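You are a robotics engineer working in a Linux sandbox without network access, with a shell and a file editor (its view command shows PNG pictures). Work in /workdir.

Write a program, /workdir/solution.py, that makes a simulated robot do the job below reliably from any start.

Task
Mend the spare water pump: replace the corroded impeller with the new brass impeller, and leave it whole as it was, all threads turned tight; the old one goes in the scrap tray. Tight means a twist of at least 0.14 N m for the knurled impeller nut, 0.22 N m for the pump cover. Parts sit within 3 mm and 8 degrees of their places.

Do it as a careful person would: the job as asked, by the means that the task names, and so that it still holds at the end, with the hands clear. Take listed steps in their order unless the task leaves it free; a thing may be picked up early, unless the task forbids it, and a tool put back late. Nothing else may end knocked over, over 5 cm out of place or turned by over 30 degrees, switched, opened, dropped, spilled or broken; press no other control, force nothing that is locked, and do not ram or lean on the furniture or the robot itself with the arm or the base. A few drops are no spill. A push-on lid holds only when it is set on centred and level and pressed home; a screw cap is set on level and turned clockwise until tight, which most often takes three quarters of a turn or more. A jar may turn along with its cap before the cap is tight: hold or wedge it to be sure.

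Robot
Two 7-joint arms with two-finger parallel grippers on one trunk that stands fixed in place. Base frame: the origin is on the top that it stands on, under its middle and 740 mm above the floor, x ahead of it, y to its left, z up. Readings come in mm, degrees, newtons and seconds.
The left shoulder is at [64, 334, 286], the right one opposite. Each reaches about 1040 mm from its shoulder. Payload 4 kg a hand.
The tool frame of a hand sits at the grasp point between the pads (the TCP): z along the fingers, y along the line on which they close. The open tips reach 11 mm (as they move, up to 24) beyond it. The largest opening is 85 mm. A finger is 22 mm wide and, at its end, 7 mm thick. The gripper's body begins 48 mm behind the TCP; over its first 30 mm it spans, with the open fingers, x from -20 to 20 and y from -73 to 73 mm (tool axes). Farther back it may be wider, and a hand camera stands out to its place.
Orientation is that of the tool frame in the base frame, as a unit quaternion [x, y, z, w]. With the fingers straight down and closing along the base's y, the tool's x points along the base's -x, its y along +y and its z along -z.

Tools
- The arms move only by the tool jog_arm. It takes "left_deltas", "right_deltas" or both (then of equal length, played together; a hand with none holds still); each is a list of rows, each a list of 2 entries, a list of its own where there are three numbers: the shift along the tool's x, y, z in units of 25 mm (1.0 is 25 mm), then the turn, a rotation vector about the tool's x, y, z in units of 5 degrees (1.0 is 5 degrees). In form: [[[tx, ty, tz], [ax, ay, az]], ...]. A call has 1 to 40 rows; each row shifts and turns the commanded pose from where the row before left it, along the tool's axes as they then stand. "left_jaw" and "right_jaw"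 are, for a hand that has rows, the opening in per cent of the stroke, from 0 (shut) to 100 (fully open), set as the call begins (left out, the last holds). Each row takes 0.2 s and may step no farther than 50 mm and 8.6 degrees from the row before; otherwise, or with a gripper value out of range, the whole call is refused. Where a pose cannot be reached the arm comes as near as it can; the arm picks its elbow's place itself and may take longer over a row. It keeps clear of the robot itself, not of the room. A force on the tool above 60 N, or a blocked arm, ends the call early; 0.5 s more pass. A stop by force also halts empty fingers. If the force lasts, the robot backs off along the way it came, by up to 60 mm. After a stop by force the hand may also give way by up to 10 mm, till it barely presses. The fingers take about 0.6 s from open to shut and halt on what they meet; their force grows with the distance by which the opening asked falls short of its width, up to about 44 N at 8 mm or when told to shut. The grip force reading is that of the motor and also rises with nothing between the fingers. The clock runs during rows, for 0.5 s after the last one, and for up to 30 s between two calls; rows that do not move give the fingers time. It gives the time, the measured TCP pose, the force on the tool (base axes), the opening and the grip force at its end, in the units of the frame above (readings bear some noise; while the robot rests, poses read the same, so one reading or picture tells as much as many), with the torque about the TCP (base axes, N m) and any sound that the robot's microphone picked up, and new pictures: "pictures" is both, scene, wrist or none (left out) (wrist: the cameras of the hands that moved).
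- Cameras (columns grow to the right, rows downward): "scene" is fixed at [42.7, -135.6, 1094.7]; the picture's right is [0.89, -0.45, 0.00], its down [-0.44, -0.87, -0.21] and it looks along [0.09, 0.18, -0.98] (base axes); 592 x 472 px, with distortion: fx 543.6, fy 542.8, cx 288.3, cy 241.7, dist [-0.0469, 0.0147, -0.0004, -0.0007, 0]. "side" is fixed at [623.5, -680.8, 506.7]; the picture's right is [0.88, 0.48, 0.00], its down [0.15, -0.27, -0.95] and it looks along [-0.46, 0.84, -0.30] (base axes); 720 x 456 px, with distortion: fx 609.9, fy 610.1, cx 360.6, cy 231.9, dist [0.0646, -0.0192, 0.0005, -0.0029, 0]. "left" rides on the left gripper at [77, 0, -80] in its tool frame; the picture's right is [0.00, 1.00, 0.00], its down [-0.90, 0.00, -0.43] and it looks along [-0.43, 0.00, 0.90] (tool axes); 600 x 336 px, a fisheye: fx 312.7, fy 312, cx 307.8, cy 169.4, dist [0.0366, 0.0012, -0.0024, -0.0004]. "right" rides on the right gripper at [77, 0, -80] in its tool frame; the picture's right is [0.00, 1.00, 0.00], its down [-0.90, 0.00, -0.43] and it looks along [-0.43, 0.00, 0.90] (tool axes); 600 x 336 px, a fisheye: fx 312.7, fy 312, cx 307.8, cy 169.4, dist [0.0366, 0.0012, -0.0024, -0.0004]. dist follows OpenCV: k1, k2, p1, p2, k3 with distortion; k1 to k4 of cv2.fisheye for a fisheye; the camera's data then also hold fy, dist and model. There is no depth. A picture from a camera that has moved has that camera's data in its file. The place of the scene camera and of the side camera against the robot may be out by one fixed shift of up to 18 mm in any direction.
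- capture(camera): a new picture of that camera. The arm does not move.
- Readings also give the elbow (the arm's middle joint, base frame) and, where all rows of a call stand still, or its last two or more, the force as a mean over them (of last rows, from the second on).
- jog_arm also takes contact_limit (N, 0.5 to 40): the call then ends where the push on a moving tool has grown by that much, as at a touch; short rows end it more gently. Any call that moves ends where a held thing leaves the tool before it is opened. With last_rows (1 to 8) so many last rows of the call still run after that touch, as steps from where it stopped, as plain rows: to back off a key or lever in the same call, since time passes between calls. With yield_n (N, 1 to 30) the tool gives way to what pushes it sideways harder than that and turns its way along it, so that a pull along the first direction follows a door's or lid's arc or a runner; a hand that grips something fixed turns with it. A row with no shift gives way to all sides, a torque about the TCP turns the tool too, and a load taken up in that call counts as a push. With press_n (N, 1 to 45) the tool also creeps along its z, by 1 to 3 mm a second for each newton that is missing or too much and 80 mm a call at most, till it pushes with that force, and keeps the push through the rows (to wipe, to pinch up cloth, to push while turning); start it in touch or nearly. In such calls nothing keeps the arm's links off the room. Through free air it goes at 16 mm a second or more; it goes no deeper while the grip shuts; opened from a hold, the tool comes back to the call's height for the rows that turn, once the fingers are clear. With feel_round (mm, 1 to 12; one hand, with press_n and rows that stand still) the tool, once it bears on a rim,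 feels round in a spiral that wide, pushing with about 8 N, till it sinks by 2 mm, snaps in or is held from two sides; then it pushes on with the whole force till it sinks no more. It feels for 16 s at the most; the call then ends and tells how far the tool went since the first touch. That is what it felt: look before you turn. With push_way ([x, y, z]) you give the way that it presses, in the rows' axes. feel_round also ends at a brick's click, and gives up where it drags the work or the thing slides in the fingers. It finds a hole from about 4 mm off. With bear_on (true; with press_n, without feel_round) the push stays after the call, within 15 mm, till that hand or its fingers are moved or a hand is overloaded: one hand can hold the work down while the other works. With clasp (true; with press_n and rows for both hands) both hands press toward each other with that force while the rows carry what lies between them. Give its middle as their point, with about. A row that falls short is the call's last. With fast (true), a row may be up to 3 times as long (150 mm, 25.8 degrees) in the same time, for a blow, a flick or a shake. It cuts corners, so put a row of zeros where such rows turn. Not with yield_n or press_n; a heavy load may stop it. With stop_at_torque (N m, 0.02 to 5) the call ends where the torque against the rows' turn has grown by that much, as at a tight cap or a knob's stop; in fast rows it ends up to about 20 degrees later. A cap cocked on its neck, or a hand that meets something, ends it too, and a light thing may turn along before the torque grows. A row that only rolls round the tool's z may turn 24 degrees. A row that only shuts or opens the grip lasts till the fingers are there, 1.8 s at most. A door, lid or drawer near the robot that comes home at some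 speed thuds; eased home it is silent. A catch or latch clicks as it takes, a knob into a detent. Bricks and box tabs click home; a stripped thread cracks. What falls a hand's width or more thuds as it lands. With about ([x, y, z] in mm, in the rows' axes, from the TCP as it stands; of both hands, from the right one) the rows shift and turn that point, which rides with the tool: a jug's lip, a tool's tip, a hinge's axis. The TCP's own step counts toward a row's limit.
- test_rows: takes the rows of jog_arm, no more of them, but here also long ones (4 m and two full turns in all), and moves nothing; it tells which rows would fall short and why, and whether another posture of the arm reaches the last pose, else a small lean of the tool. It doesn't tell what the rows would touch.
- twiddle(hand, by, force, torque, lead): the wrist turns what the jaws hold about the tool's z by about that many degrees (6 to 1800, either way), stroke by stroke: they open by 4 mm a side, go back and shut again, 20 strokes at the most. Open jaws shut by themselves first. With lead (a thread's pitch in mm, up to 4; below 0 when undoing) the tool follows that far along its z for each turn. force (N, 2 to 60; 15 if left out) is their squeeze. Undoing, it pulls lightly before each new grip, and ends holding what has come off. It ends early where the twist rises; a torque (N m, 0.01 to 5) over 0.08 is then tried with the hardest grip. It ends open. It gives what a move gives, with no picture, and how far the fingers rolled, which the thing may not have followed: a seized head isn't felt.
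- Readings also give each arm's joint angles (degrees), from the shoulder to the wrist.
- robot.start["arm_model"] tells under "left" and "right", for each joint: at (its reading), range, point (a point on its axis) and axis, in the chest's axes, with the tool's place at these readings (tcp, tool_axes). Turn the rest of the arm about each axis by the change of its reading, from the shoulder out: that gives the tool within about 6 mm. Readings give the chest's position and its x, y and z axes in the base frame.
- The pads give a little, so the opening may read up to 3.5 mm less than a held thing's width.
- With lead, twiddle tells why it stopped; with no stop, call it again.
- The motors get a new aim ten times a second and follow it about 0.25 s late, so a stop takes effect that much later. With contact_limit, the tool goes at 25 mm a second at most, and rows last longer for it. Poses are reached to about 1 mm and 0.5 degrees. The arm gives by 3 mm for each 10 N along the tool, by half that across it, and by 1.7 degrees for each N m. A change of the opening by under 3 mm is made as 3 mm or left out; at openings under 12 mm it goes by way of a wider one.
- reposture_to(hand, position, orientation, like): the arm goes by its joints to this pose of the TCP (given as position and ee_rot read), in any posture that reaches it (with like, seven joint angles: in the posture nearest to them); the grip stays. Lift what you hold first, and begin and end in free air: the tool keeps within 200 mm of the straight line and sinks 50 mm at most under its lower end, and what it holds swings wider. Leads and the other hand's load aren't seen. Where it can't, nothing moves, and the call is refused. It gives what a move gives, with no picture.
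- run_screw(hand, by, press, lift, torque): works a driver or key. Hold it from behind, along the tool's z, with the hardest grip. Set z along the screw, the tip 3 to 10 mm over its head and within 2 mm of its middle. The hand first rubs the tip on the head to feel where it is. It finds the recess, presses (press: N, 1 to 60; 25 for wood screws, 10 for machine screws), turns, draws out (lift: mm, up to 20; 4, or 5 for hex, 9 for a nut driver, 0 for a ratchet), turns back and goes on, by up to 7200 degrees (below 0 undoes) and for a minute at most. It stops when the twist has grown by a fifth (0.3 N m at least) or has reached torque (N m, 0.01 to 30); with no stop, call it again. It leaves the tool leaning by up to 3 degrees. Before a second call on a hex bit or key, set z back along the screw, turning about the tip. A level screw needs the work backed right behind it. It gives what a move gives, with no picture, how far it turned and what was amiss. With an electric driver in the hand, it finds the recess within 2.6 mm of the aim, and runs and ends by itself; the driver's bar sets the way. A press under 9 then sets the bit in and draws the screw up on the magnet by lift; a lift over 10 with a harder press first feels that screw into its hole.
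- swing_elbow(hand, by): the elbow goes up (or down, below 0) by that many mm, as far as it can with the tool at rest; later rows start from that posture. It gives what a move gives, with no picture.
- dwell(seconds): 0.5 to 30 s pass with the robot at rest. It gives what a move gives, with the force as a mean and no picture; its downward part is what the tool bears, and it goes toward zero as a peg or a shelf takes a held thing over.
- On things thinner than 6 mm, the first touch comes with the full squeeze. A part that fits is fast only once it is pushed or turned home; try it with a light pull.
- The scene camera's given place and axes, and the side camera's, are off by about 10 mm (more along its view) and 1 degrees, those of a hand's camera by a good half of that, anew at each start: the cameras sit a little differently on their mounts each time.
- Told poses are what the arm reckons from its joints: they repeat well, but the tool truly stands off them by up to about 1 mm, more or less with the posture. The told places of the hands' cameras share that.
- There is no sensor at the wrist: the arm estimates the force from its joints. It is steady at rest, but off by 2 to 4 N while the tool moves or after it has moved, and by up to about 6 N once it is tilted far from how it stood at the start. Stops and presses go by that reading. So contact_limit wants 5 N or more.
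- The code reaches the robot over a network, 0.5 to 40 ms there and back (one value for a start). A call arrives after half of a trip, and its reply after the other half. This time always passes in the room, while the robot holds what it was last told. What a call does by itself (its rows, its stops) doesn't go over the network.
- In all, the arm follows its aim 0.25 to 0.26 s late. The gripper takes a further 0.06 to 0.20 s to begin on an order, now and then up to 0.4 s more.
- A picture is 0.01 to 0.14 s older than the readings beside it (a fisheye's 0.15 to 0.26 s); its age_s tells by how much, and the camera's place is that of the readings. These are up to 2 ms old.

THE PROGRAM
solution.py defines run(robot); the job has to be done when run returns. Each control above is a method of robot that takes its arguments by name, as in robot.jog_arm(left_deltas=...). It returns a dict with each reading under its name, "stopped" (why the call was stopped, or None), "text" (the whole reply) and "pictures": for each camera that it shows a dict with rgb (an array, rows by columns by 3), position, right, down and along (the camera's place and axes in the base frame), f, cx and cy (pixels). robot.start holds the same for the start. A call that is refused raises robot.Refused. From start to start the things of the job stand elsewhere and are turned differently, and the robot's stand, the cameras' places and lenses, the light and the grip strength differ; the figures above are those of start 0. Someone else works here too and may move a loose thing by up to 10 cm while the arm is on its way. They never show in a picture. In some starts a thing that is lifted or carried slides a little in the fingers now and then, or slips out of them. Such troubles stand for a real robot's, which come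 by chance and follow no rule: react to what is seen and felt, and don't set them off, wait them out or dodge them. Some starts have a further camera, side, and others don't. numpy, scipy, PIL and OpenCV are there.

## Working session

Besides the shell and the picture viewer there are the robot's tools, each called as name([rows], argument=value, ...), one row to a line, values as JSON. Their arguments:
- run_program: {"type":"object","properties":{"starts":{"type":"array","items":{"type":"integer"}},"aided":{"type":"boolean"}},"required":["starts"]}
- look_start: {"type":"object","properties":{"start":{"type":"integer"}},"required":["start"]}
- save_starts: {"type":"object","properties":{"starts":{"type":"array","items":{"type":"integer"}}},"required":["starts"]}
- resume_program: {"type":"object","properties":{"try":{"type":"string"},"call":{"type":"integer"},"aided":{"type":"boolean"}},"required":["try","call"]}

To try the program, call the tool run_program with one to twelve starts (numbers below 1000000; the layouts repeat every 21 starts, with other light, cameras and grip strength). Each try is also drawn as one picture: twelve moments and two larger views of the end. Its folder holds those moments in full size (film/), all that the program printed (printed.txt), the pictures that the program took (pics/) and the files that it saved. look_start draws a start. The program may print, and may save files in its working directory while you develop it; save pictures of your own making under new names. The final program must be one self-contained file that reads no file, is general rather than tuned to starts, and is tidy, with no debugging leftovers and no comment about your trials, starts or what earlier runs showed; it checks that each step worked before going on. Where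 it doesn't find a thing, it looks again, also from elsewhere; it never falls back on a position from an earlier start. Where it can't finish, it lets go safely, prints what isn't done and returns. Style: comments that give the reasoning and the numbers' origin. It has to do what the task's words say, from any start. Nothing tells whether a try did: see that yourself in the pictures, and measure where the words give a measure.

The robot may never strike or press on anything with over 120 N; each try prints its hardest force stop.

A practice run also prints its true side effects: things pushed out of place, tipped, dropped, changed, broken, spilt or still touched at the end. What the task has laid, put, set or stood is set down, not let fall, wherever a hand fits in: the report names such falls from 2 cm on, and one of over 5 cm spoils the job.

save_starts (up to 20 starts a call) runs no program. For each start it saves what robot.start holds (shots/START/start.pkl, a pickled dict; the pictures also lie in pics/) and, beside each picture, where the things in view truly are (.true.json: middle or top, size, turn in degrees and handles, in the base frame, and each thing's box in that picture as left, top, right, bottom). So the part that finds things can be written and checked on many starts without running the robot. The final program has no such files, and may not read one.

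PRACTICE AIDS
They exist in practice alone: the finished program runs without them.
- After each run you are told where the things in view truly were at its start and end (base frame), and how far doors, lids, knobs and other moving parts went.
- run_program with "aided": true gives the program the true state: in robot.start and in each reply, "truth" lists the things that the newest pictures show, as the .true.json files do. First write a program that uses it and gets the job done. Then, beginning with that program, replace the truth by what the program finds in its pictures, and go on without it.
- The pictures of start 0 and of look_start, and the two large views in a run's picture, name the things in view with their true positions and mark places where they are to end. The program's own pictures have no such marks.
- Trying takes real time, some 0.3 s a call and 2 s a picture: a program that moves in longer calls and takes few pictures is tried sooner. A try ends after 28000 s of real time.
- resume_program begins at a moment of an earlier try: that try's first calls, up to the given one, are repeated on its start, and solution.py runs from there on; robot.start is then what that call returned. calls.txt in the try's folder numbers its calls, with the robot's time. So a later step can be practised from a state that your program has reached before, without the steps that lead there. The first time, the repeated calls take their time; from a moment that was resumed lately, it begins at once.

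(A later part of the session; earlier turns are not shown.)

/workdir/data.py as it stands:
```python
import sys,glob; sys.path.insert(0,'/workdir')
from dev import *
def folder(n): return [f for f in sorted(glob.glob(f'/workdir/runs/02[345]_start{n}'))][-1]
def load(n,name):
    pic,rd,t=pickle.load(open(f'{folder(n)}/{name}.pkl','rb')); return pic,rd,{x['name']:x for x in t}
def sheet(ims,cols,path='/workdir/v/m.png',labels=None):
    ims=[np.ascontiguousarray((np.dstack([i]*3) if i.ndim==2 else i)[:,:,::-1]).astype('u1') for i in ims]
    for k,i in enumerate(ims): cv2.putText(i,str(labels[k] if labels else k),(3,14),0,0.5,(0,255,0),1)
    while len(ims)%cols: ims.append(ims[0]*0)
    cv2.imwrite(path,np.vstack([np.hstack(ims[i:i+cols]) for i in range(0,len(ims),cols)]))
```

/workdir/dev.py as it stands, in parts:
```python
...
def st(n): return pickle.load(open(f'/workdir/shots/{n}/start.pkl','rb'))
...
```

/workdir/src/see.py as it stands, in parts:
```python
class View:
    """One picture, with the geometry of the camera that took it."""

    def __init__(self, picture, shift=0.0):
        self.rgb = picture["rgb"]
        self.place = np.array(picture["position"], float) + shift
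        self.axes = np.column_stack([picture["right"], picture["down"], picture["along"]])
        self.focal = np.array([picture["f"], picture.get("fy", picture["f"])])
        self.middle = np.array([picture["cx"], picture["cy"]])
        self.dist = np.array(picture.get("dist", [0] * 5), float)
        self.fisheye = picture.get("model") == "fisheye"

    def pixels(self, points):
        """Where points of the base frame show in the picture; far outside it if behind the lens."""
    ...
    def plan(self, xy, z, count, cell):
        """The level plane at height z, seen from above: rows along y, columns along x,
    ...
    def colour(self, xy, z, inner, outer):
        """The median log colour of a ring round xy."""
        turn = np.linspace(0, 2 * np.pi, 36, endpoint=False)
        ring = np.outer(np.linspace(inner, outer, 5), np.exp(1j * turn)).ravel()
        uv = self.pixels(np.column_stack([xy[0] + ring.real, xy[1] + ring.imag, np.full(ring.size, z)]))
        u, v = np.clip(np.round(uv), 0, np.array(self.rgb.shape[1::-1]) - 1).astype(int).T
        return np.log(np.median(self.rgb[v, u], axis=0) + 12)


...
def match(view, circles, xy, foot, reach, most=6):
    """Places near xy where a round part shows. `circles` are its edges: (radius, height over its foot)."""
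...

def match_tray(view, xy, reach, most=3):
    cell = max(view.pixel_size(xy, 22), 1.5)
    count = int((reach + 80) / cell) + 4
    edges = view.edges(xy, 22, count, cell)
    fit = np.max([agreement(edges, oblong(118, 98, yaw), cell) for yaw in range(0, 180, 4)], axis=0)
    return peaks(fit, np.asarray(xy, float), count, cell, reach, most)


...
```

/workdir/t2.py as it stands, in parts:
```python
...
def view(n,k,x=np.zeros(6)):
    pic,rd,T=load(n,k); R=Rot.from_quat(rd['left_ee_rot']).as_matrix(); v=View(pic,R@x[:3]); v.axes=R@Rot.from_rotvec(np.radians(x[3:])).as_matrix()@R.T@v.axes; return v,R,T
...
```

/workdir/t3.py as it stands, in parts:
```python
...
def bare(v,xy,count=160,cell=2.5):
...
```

```bash
cd /workdir && grep -E "^\[(m|t|jaw0)\]" runs/016_start0/printed.txt | sed -E 's/ p=\[[^]]*\]//; s/tilt=[0-9.]+ F=\[[^]]*\] T=\[[^,]*,[^,]*,/Tz=/; s/\] w/ w/; s/ g=.*//; s/^\[[a-z0-9]*\] t=[0-9.]+ //' | tail -72 | head -50 | paste - - - - ; echo; grep -E "^\[(m|t|jaw0)\]" runs/018_start0/printed.txt runs/019_start0/printed.txt -h | sed -E 's/ p=\[[^]]*\]//; s/tilt=[0-9.]+ F=\[[^]]*\] T=\[[^,]*,[^,]*,/Tz=/; s/\] w/ w/; s/ g=.*//; s/^\[[a-z0-9]*\] t=[0-9.]+ //' | paste - - - -; grep -h "sank and" -r runs/021_start0/calls.txt | head -2 | cut -c1-500; sed -n '/^def run/,$p' runs/022_start0/solution.py | head -30
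```

```text
yaw=29.7 Tz= 0.02 w=20.5	yaw=19.7 Tz= -0.03 w=20.5	yaw=10.1 Tz= -0.06 w=20.5	yaw=0.0 Tz= 0.03 w=20.5
yaw=-10.1 Tz= 0.1 w=20.5	yaw=-19.9 Tz= 0.05 w=20.5	yaw=-29.9 Tz= 0.1 w=20.5	yaw=-40.0 Tz= 0.2 w=20.5
yaw=-50.1 Tz= 0.11 w=20.5	yaw=-60.2 Tz= 0.0 w=20.5	yaw=-69.9 Tz= 0.06 w=20.5	yaw=-79.9 Tz= 0.2 w=20.5
yaw=-89.8 Tz= 0.21 w=20.5	yaw=90.0 Tz= -0.01 w=20.5	yaw=80.1 Tz= 0.06 w=20.5	yaw=70.2 Tz= 0.02 w=20.5
yaw=60.3 Tz= 0.04 w=20.5	yaw=50.1 Tz= 0.31 w=20.5	yaw=40.1 Tz= 0.06 w=20.5	yaw=30.0 Tz= -0.07 w=20.5
yaw=20.0 Tz= -0.05 w=20.5	yaw=10.0 Tz= 0.04 w=20.5	yaw=0.2 Tz= -0.06 w=20.5	yaw=-10.3 Tz= -0.06 w=20.5
yaw=-20.3 Tz= 0.02 w=20.5	yaw=-30.1 Tz= 0.02 w=20.5	yaw=-40.2 Tz= 0.03 w=20.5	yaw=-50.3 Tz= 0.03 w=20.5
yaw=-59.9 Tz= 0.11 w=20.5	yaw=-69.9 Tz= 0.19 w=20.5	yaw=-80.0 Tz= -0.04 w=20.5	yaw=-90.0 Tz= 0.0 w=20.5
yaw=89.9 Tz= 0.03 w=24.0	yaw=80.1 Tz= -0.09 w=20.5	yaw=69.9 Tz= 0.03 w=20.5	yaw=60.1 Tz= 0.11 w=20.5
yaw=50.1 Tz= 0.23 w=20.5	yaw=39.8 Tz= 0.17 w=20.5	yaw=29.9 Tz= 0.0 w=20.5	yaw=19.9 Tz= 0.0 w=20.5
yaw=9.9 Tz= 0.11 w=20.5	yaw=-0.2 Tz= 0.13 w=20.5	yaw=-10.2 Tz= 0.15 w=20.5	yaw=-19.9 Tz= 0.18 w=20.5
yaw=-30.0 Tz= 0.06 w=20.5	yaw=-39.6 Tz= 0.33 w=20.5	yaw=-49.5 Tz= 0.49 w=20.5	yaw=-51.3 Tz= 0.54 w=20.8
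yaw=-53.2 Tz= 0.57 w=20.8	yaw=-55.3 Tz= 0.45 w=20.8		

yaw=59.9 Tz= 0.08 w=56.0	yaw=29.9 Tz= 0.11 w=56.0	yaw=-0.3 Tz= 0.1 w=56.0	yaw=-30.2 Tz= 0.05 w=56.0
yaw=-60.3 Tz= 0.12 w=56.0	yaw=-90.3 Tz= -0.06 w=56.0	yaw=90.0 Tz= -0.17 w=56.0	yaw=60.0 Tz= 0.03 w=56.0
yaw=29.7 Tz= -0.05 w=56.0	yaw=-0.2 Tz= 0.04 w=56.0	yaw=-30.3 Tz= -0.09 w=56.0	yaw=-60.2 Tz= -0.09 w=56.0
yaw=-90.3 Tz= 0.03 w=56.0	yaw=90.1 Tz= 0.11 w=56.0	yaw=60.1 Tz= 0.0 w=56.0	yaw=29.8 Tz= -0.07 w=56.0
yaw=-0.1 Tz= -0.1 w=56.0	yaw=-29.9 Tz= 0.04 w=56.0	yaw=-60.3 Tz= -0.07 w=56.0	yaw=-90.1 Tz= -0.06 w=56.0
yaw=89.8 Tz= 0.15 w=56.0	yaw=60.1 Tz= 0.0 w=56.0	yaw=30.0 Tz= 0.04 w=56.0	yaw=0.1 Tz= 0.05 w=56.0
yaw=-30.3 Tz= -0.12 w=56.0	yaw=-60.3 Tz= 0.02 w=56.0	yaw=-89.7 Tz= 0.21 w=56.0	yaw=90.0 Tz= 0.11 w=56.0
yaw=60.9 Tz= 0.6 w=56.0	yaw=58.0 Tz= 0.63 w=56.0	yaw=54.4 Tz= 0.29 w=55.7	yaw=51.4 Tz= 0.23 w=55.0
yaw=48.6 Tz= 0.42 w=54.7	yaw=46.7 Tz= 1.01 w=55.0	yaw=44.0 Tz= 1.03 w=55.7	yaw=40.3 Tz= 0.86 w=55.7
yaw=37.0 Tz= 0.8 w=55.7	yaw=34.3 Tz= 0.72 w=55.7	yaw=31.1 Tz= 0.62 w=56.0	yaw=27.8 Tz= 0.55 w=56.0
yaw=24.6 Tz= 0.4 w=55.7	yaw=20.0 Tz= 0.0 w=39.7	yaw=18.4 Tz= 0.71 w=39.7	yaw=15.3 Tz= 0.6 w=40.0
yaw=12.2 Tz= 0.51 w=40.0	yaw=8.9 Tz= 0.46 w=40.0	yaw=5.7 Tz= 0.35 w=39.7	yaw=2.5 Tz= 0.22 w=39.0
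yaw=0.1 Tz= 0.72 w=38.7	yaw=-2.4 Tz= 0.97 w=39.0	yaw=-5.7 Tz= 0.94 w=39.7	yaw=-8.7 Tz= 0.69 w=40.0
yaw=-11.7 Tz= 0.51 w=40.0	yaw=-15.2 Tz= 0.53 w=40.0	yaw=-18.1 Tz= 0.4 w=39.7	yaw=-21.5 Tz= 0.15 w=39.7
def run(robot):
    d=D(robot); C=np.array([150,-130,0.]); d.go(C+[0,0,205],22); T(d,'brass')
    for dx,dy,a in ((2,1,0),(-2,-1,3),(0,0,-4),(0,0,7),(4,2,-6)):
        print('=====',dx,dy,a)
        d.go(C+[dx,dy,205],22+a,step=10); d.go(C+[dx,dy,155],step=3,contact_limit=7)
        if d.pose()[0][2]>170:
            d.call('jog_arm','feel',left_deltas=[[[0,0,0],[0,0,0]]]*2,press_n=8,feel_round=4)
        T(d,'brass')
        if d.pose()[0][2]>170:
            d.call('jog_arm','wig',left_deltas=[[[0,0,0],[0,0,0.4]]]*5+[[[0,0,0],[0,0,-0.4]]]*10+[[[0,0,0],[0,0,0.4]]]*5,press_n=6); T(d,'brass')
        p=d.pose()[0]; d.go([p[0],p[1],205],step=5); T(d,'brass')
```

```bash
cd /workdir && cat > src/head.py <<'E'
"""Mends the spare water pump: the corroded impeller comes out and the brass one goes in.

The pump comes apart from the top: screw cover, diffuser ring, knurled nut, impeller. The left arm
does all the work and lays the parts on bare table; the right arm is folded out of its way. Parts
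are found by their round edges in the left hand's camera, which is first calibrated on the cover.

Lengths are in mm and angles in degrees, in the base frame, whose z = 0 is the table top. A pose of
the hand is (place of the TCP, yaw, lean): yaw is the bearing of its camera side, counted on past
a full turn, and lean tips its body toward that side.
"""
from dataclasses import dataclass
from itertools import groupby
from typing import Callable

import cv2
import numpy as np
from scipy import ndimage
from scipy.optimize import least_squares
from scipy.spatial.transform import Rotation

TIPS = 24         # the nearly shut fingertips reach this far beyond the TCP
HIGH = 240        # TCP height at which the fingers, or a part in them, clear the pump by 18 or more
LOW = 125         # the same for what lies on the table: the cover (58) and a part hanging under the TCP (49)
SURVEY = 330      # from here the camera takes in some 400 to each side, at about 1.3 mm a pixel
TRIES = 4
STILL = [[0, 0, 0], [0, 0, 0]]
UP = np.array([0.0, 0.0, 1.0])


class Trouble(Exception):
    """The step cannot be done."""


class Slip(Trouble):
    """The part has left the fingers."""


@dataclass(eq=False)
class Part:
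    """A part of the pump: how it is made, and where it is believed to be. Heights are over its foot."""
    name: str
    edges: list           # round edges as (radius, height); the first lies in the top face
    patch: tuple          # a ring of even colour: height, inner and outer radius
    colour: Callable      # tests that ring's (red over blue, green over both, brightness), all as logs
    grip: float           # height of the TCP when it is held
    width: float          # across the flats that are held
    seat: float           # height of its foot over the table when it is home in the pump
    turns: float = 0.0    # thread: turns from its start to tight
    pitch: float = 0.0
    tight: float = 0.0    # N m, from the task
    square: float = 0.0   # side of the square hole, if it has one
    in_pump: bool = True
    loose: bool = False   # off its thread
    place: np.ndarray = None
    foot: float = 0.0     # height of what it stands on, outside the pump
    yaw: float = 0.0      # a yaw of the hand at which the pads meet flats; so does every 45 from it
    seat_yaw: float = 0.0

    @property
    def radius(self):
        return max(radius for radius, _ in self.edges)

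    @property
    def top(self):
        return self.edges[0][1]


def pump_parts():
    """The sizes are those of this make of pump, measured with the jaws and by touch. Each grip
    leaves the fingertips 2 or 3 over whatever lies under the gripped step."""
    impeller = dict(edges=[(5.7, 24), (26, 2)], patch=(5, 15, 24), grip=35.5, width=22.3, seat=128, square=11)
    return (
        Part("pump cover", [(8.5, 58), (20, 57), (47.5, 20)], (20, 30, 44),
             lambda red, green, light: red < -0.05,
             grip=49, width=54.7, seat=140, turns=2, pitch=2.2, tight=0.22),
        Part("diffuser ring", [(15, 30), (21, 30), (35, 2)], (5, 24, 33),
             lambda red, green, light: red < 0.35 and light < 4.6,
             grip=36, width=41.9, seat=140),
        Part("impeller nut", [(11, 14), (3, 14)], (14, 5, 9),
             lambda red, green, light: abs(red) < 0.35 and light > 3.8,
             grip=26.5, width=20.5, seat=152, turns=6.5, pitch=1.0, tight=0.14),
        Part("corroded impeller", colour=lambda red, green, light: green > 0.1 and light < 4.8, **impeller),
        Part("brass impeller", colour=lambda red, green, light: red > -0.05 and light > 4.5, in_pump=False, **impeller))


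def wrap(angle, period=360.0):
    return (angle + period / 2) % period - period / 2


def bearing(angle):
    return np.array([np.cos(np.radians(angle)), np.sin(np.radians(angle))])


def apart(a, b):
    """Distance in the plane of the table."""
    return np.linalg.norm(np.asarray(a)[..., :2] - np.asarray(b)[..., :2], axis=-1)


# ---------------------------------------------------------------------------------------- seeing

E
python3 - <<'E'
s=open('/workdir/src/see.py').read()
s=s.replace('''    def __init__(self, picture, shift=0.0):
        self.rgb = picture["rgb"]
        self.place = np.array(picture["position"], float) + shift
        self.axes = np.column_stack([picture["right"], picture["down"], picture["along"]])
''','''    def __init__(self, picture, mount=np.zeros(6)):
        """`mount` is how the camera truly sits: a shift and a turn, in its own axes."""
        self.picture, self.rgb = picture, picture["rgb"]
        axes = np.column_stack([picture["right"], picture["down"], picture["along"]])
        self.place = picture["position"] + axes @ mount[:3]
        self.axes = axes @ Rotation.from_rotvec(np.radians(mount[3:])).as_matrix()
''')
s=s.replace('''        """The median log colour of a ring round xy."""''','''        """The colour of a ring round xy: red over blue, green over both, and brightness."""''')
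s=s.replace('''        return np.log(np.median(self.rgb[v, u], axis=0) + 12)
''','''        return hues(np.log(np.median(self.rgb[v, u], axis=0) + 12))


def hues(colour):
    red, green, blue = np.moveaxis(colour, -1, 0)
    return red - blue, green - (red + blue) / 2, (red + green + blue) / 3
''')
s=s.replace('''def match_tray(view, xy, reach, most=3):
''','''def sightings(view, part, xy, foot, reach):
    """Places near xy that have the part's edges and colour, as (fit, place), the best first.
    A part in clear view fits by 0.6 to 0.9; glare or fingers in the way bring that down to 0.4."""
    height, inner, outer = part.patch
    return [(fit, place) for fit, place in match(view, part.edges, xy, foot, reach)
            if fit > 0.35 and part.colour(*view.colour(place, foot + height, inner, outer))]


def match_tray(view, xy, reach, most=3):
    """The same for the scrap tray, by its rim: 118 by 98, 22 high, turned any way."""
''')
s+='''

def calibrate(pictures, cover, axis, known):
    """Finds how the hand's camera sits, from pictures of the dot on the cover taken at several heights
    and yaws: an error of the camera turns with the hand and the dot does not. Gives the dot's place
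    (unless that is known), the camera's mount, and in how many pictures the two agree."""
    height = cover.seat + cover.top
    guess = np.r_[axis, np.zeros(6)]

    def misfit(x):
        off = [View(picture, x[2:]).pixels(np.r_[x[:2], height]) - dot for picture, dot in dots]
        # Weights: a dot is found to half a pixel; the mount is told to about 5 mm and 0.5 degrees.
        return np.r_[np.ravel(off) / 0.5, x[2:5] / 5, x[5:] / 0.5, (x[:2] - axis) / (0.1 if known else 30)]

    for edges, reach in ((cover.edges, 25), (cover.edges[:1], 5)):  # the whole cover, then its dot alone
        views = [View(picture, guess[2:]) for picture in pictures]
        dots = [(view.picture, view.pixels(np.r_[place, height])) for view in views
                for _, place in match(view, edges, guess[:2], cover.seat, reach, 1)]
        for loss in ("soft_l1", "cauchy"):  # a glint taken for the dot loses its weight
            guess = least_squares(misfit, guess, loss=loss, f_scale=2).x
    errors = 0.5 * np.hypot(*misfit(guess)[:2 * len(dots)].reshape(-1, 2).T)
    return guess[:2], guess[2:], int(np.sum(errors < 1.5))


class Table:
    """A map of where the table round the pump has been seen bare."""
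    COUNT, CELL = 160, 2.5

    def __init__(self, middle):
        steps = np.arange(-self.COUNT, self.COUNT + 1) * self.CELL
        self.middle, self.places = middle, middle + np.dstack(np.meshgrid(steps, steps))
        self.bare = np.zeros(self.places.shape[:2], bool)

    def add(self, view):
        """Bare is what has the hue of most of the wood near the pump, and no edges."""
        colour, seen = view.plan(self.middle, 0, self.COUNT, self.CELL)
        red, green, light = hues(cv2.GaussianBlur(colour, (0, 0), 1.2))
        wood = seen & (red > 0.28) & (apart(self.places, self.middle) < 260)
        if wood.sum() > 300:
            even = np.hypot(cv2.Sobel(light, -1, 1, 0), cv2.Sobel(light, -1, 0, 1)) / 8 < 0.07
            steep = apart(self.places, view.place) < 1.2 * view.place[2]  # a flat glance sees under things
            alike = (np.abs(red - np.median(red[wood])) < 0.17) & (np.abs(green - np.median(green[wood])) < 0.05)
            self.bare |= seen & even & steep & alike

    def under(self, things, margin):
        return np.any([apart(self.places, xy) < radius + margin for xy, radius, _ in things], axis=0)

    def room(self, ground):
        """For each cell, how far that ground reaches all round it."""
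        return ndimage.distance_transform_edt(np.pad(ground, 1))[1:-1, 1:-1] * self.CELL

    def spots(self, things, radius):
        """Places to lay a part: those with room for the fingers as well first, and near the pump."""
        room = self.room(ndimage.binary_opening(self.bare, iterations=3) & ~self.under(things, 0))[::4, ::4]
        places = self.places[::4, ::4]
        merit = np.minimum(room, radius + 35) - 0.1 * apart(places, self.middle)
        merit[room < max(radius + 12, 38)] = -np.inf  # 38: the open fingers round the smallest parts
        while np.isfinite(merit.max()):
            best = places[np.unravel_index(merit.argmax(), merit.shape)]
            yield best
            merit[apart(places, best) < 35] = -np.inf

    def known(self, things):
        """A test for places that are well inside bare table or known things, so that nothing tall stands there."""
        room = self.room(ndimage.binary_opening(self.bare, iterations=3) | self.under(things, 30))

        def test(xy):
            column, row = np.clip(np.round((xy - self.middle) / self.CELL) + self.COUNT, 0, 2 * self.COUNT).astype(int)
            return room[row, column] > 30
        return test


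# ---------------------------------------------------------------------------------------- moving

'''
open('/workdir/src/see2.py','w').write(s)
E
cat > src/arm.py <<'E'
def tool_axes(yaw, lean=0.0):
    c, s = bearing(yaw)
    down = np.array([[c, s, 0], [s, -c, 0], [0, 0, -1]])
    return down @ Rotation.from_rotvec([0, -np.radians(lean), 0]).as_matrix()


def tool_pose(model, chest, joints):
    """Place and axes of a tool at these joint angles."""
    turn, shift = np.eye(3), np.zeros(3)
    for at, point, axis, joint in zip(model["at"], model["point"], model["axis"], joints):
        one = Rotation.from_rotvec(np.radians(joint - at) * np.array(axis) / np.linalg.norm(axis)).as_matrix()
        shift = shift + turn @ (point - one @ point)
        turn = turn @ one
    return chest + turn @ model["tcp"] + shift, turn @ np.transpose(model["tool_axes"])


def clearance(pose, jaw, things):
    """The least gap between the hand, as balls, and things, as upright cylinders (place, radius, top)."""
    fingers = [(0, side * (jaw / 2 + out), z, radius) for side in (-1, 1)
               for out, z, radius in ((3, 14, 11), (9, -10, 14), (18, -35, 17), (25, -62, 21))]
    body = [(0, 0, -62, 21), (0, 0, -105, 42), (0, 0, -150, 45), (0, 0, -200, 60), (77, 0, -85, 30)]
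    balls = np.array(fingers + body)
    middles = pose[0] + balls[:, :3] @ tool_axes(*pose[1:]).T
    return min((np.hypot(np.maximum(apart(middles, xy) - radius, 0), np.maximum(middles[:, 2] - top, 0))
                - balls[:, 3]).min() for xy, radius, top in things)


class Arm:
    """The left arm. Rows add to the commanded pose, not the measured one, so that is kept here as `aim`."""

    def __init__(self, robot):
        self.robot, self.read = robot, robot.start
        self.load = None
        self.lean = 0.0
        self.yaw = self.straight_yaw(self.place) - self.read["left_joint angles"][6]
        self.take_measured()

    @property
    def place(self):
        return np.array(self.read["left_position"], float)

    @property
    def axes(self):
        return Rotation.from_quat(self.read["left_ee_rot"]).as_matrix()

    @property
    def pose(self):
        return self.aim.copy(), self.yaw, self.lean

    def straight_yaw(self, xy):
        """The yaw over xy at which the wrist is in the middle of its range."""
        x, y = np.asarray(xy[:2]) - self.robot.start["arm_model"]["left"]["point"][0][:2]
        return np.degrees(np.arctan2(y, x))

    def take_measured(self):
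        """In free air, and after most stops, the arm is commanded to where it is."""
        self.aim, self.aim_axes = self.place, self.axes
        self.yaw += wrap(np.degrees(np.arctan2(self.aim_axes[0, 1], -self.aim_axes[1, 1])) - self.yaw)

    def rows(self, way, step, turn):
        """Rows for straight legs through these poses."""
        place, axes, yaw, lean, rows = self.aim, self.aim_axes, self.yaw, self.lean, []
        for goal, to_yaw, to_lean in way:
            shift = np.asarray(goal, float) - place
            askew = Rotation.from_matrix(tool_axes(yaw, lean).T @ axes).as_rotvec()
            angle = np.hypot(to_yaw - yaw, to_lean - lean) + np.degrees(np.linalg.norm(askew))
            count = int(np.ceil(max(np.linalg.norm(shift) / step, angle / turn, 1)))
            for part in np.arange(1, count + 1) / count:
                then = tool_axes(yaw + (to_yaw - yaw) * part, lean + (to_lean - lean) * part)
                then = then @ Rotation.from_rotvec(askew * (1 - part)).as_matrix()
                rows.append([np.round(axes.T @ shift / count / 25, 6).tolist(),
                             np.round(np.degrees(Rotation.from_matrix(axes.T @ then).as_rotvec()) / 5, 6).tolist()])
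                axes = then
            place, yaw, lean = place + shift, to_yaw, to_lean
        return rows

    def reaches(self, *way):
        try:
            return "every row is in reach" in self.robot.test_rows(left_deltas=self.rows(way, 1000, 60))["text"]
        except self.robot.Refused:  # longer than can be tested
            return False

    def send(self, rows, **options):
        """Runs rows, and tells why they were stopped, if they were. Raises Slip if the load is gone."""
        for first in range(0, len(rows), 40):
            self.read = self.robot.jog_arm(left_deltas=rows[first:first + 40], **options)
            stop = self.read["stopped"] or ""
            if self.load and ("left the tool" in stop or not self.holds(self.load)):
                raise Slip(f"the {self.load.name} slipped from the fingers")
            if stop:
                break
        return stop

    def run(self, place, yaw, lean, step, **options):
        rows = self.rows([(place, yaw, lean)], step, 8)
        self.aim, self.aim_axes, self.yaw, self.lean = np.array(place, float), tool_axes(yaw, lean), yaw, lean
        return self.send(rows, **options)

    def check(self, stop):
        """A pose out of reach is not told as a stop, so the measured pose is compared too."""
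        turned = np.degrees(Rotation.from_matrix(self.axes.T @ self.aim_axes).magnitude())
        if stop or np.linalg.norm(self.place - self.aim) > 6 or turned > 5:
            self.take_measured()
            raise Trouble(f"the arm did not get where it was sent ({stop or 'out of reach'})")

    def move(self, place, yaw=None, lean=None, step=40):
        self.check(self.run(place, self.yaw if yaw is None else yaw, self.lean if lean is None else lean, step))

    def roll(self, yaw):
        """Turns the upright hand on the spot; such rows may be 24 degrees long."""
        count = max(int(np.ceil(abs(yaw - self.yaw) / 23)), 1)
        by, self.yaw = self.yaw - yaw, yaw
        self.aim_axes = self.aim_axes @ Rotation.from_rotvec(np.radians(by) * UP).as_matrix()
        self.check(self.send([[[0, 0, 0], [0, 0, by / count / 5]]] * count))

    def slide(self, z, step=3):
        """Goes gently up or down to that height. True if something holds it back. The force reading
        wanders by some 4 N, so a touch counts only if a second push gets no farther."""
        while True:
            before = self.place[2]
            stop = self.run([*self.aim[:2], z], self.yaw, self.lean, step, contact_limit=7)
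            if "row's line" not in stop:
                self.check(stop)
                return False
            self.aim[2] = self.place[2]
            if abs(self.place[2] - before) < 1.5:
                return True

    def press(self, rows, **options):
        """Rows with a steady push. They leave the commanded pose a little off until the hand is free."""
        self.send(rows, **options)
        self.take_measured()

    def holds(self, part):
        # The corners of the flats stand out by up to 2, and the pads give by about as much.
        return self.read["left_finger_force"] > 8 and abs(self.read["left_width"] - part.width) < 3.5

    def grip(self, part):
        self.send([STILL], left_jaw=0)
        if not self.holds(part):
            raise Slip(f"the fingers missed the {part.name}")
        self.load = part

    def open(self, width):
        self.load = None
        self.send([STILL], left_jaw=min(width / 0.85, 100))

    def pose_right(self, joints):
        joints = [*joints, self.read["right_joint angles"][6]]
        place, axes = tool_pose(self.robot.start["arm_model"]["right"], np.array(self.read["chest position"]), joints)
        self.read = self.robot.reposture_to(hand="right", position=place.tolist(), like=joints,
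                                            orientation=Rotation.from_matrix(axes).as_quat().tolist())
        if self.read["stopped"]:
            raise Trouble(f"the right arm was stopped ({self.read['stopped']})")


# --------------------------------------------------------------------------------------- the job

E
cat > t5.py <<'E'
from data import *
for f in ('head','see2','arm'): exec(open(f'src/{f}.py').read())
import time
cover=pump_parts()[0]
for n in range(21):
    L=[load(n,k) for k in ('pump400','pump320','pump250a','pump250b')]; C=np.array(L[0][2]['pump cover']['centre'][:2])
    sc=sightings(View(st(n)['pictures']['scene']),cover,np.zeros(2),140,330)
    h=sightings(View(L[0][0]),cover,C+[20,10],140,250)
    t=time.time(); ax,m,k=calibrate([l[0] for l in L],cover,h[0][1],False); t=time.time()-t
    ax2,m2,k2=calibrate([l[0] for l in L],cover,C,True)
    print(n,[(round(f,2),int(apart(p,C))) for f,p in sc],[(round(f,2),int(apart(p,C))) for f,p in h],ax-C,k,k2,'%.1f'%t)
E
python3 t5.py
```

```text
0 [(0.77, 26)] [(0.55, 5), (0.36, 196)] [-0.74  1.09] 4 3 0.2
1 [(0.73, 2), (0.4, 358)] [(0.65, 9)] [ 0.27 -0.99] 4 3 0.3
2 [(0.78, 25), (0.36, 47)] [(0.67, 12)] [1.15 0.42] 4 3 0.3
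3 [(0.79, 4)] [(0.79, 4)] [ 1.31 -0.23] 4 3 0.2
4 [(0.72, 22)] [(0.61, 5)] [1.77 1.12] 4 3 0.2
5 [(0.82, 8)] [(0.66, 6), (0.4, 191)] [-0.43 -1.13] 4 3 0.2
6 [(0.78, 9), (0.38, 35)] [(0.6, 9)] [-0.68  0.94] 4 3 0.2
7 [(0.75, 8)] [(0.55, 12)] [ 1.11 -0.01] 4 3 0.2
8 [(0.7, 8)] [(0.38, 5), (0.35, 187)] [1.01 1.26] 4 2 0.3
9 [(0.76, 14)] [(0.76, 2)] [-0.56  0.49] 4 4 0.2
10 [(0.8, 4)] [(0.41, 5)] [ 0.15 -0.96] 4 3 0.2
11 [(0.79, 17)] [(0.59, 5), (0.38, 196)] [ 1.08 -1.24] 4 3 0.2
12 [(0.81, 28)] [(0.49, 3), (0.38, 185)] [1.59 0.7 ] 3 3 0.2
13 [(0.81, 10)] [(0.62, 11)] [0.7  0.29] 4 4 0.2
14 [(0.71, 13), (0.52, 311)] [(0.58, 7)] [-0.42 -0.04] 4 3 0.3
15 [(0.78, 11)] [(0.61, 3), (0.43, 189), (0.36, 193)] [ 0.17 -0.12] 4 4 0.3
16 [(0.69, 12), (0.37, 39)] [(0.6, 6)] [-0.67  0.99] 4 3 0.3
17 [(0.7, 10)] [(0.59, 3)] [-0.26  1.8 ] 4 3 0.2
18 [(0.78, 15)] [(0.74, 7)] [0.94 0.55] 4 3 0.2
19 [(0.63, 7), (0.4, 393)] [(0.69, 1)] [-0.67 -0.22] 4 4 0.2
20 [(0.69, 14)] [(0.75, 5)] [0.2  0.24] 4 4 0.2
```

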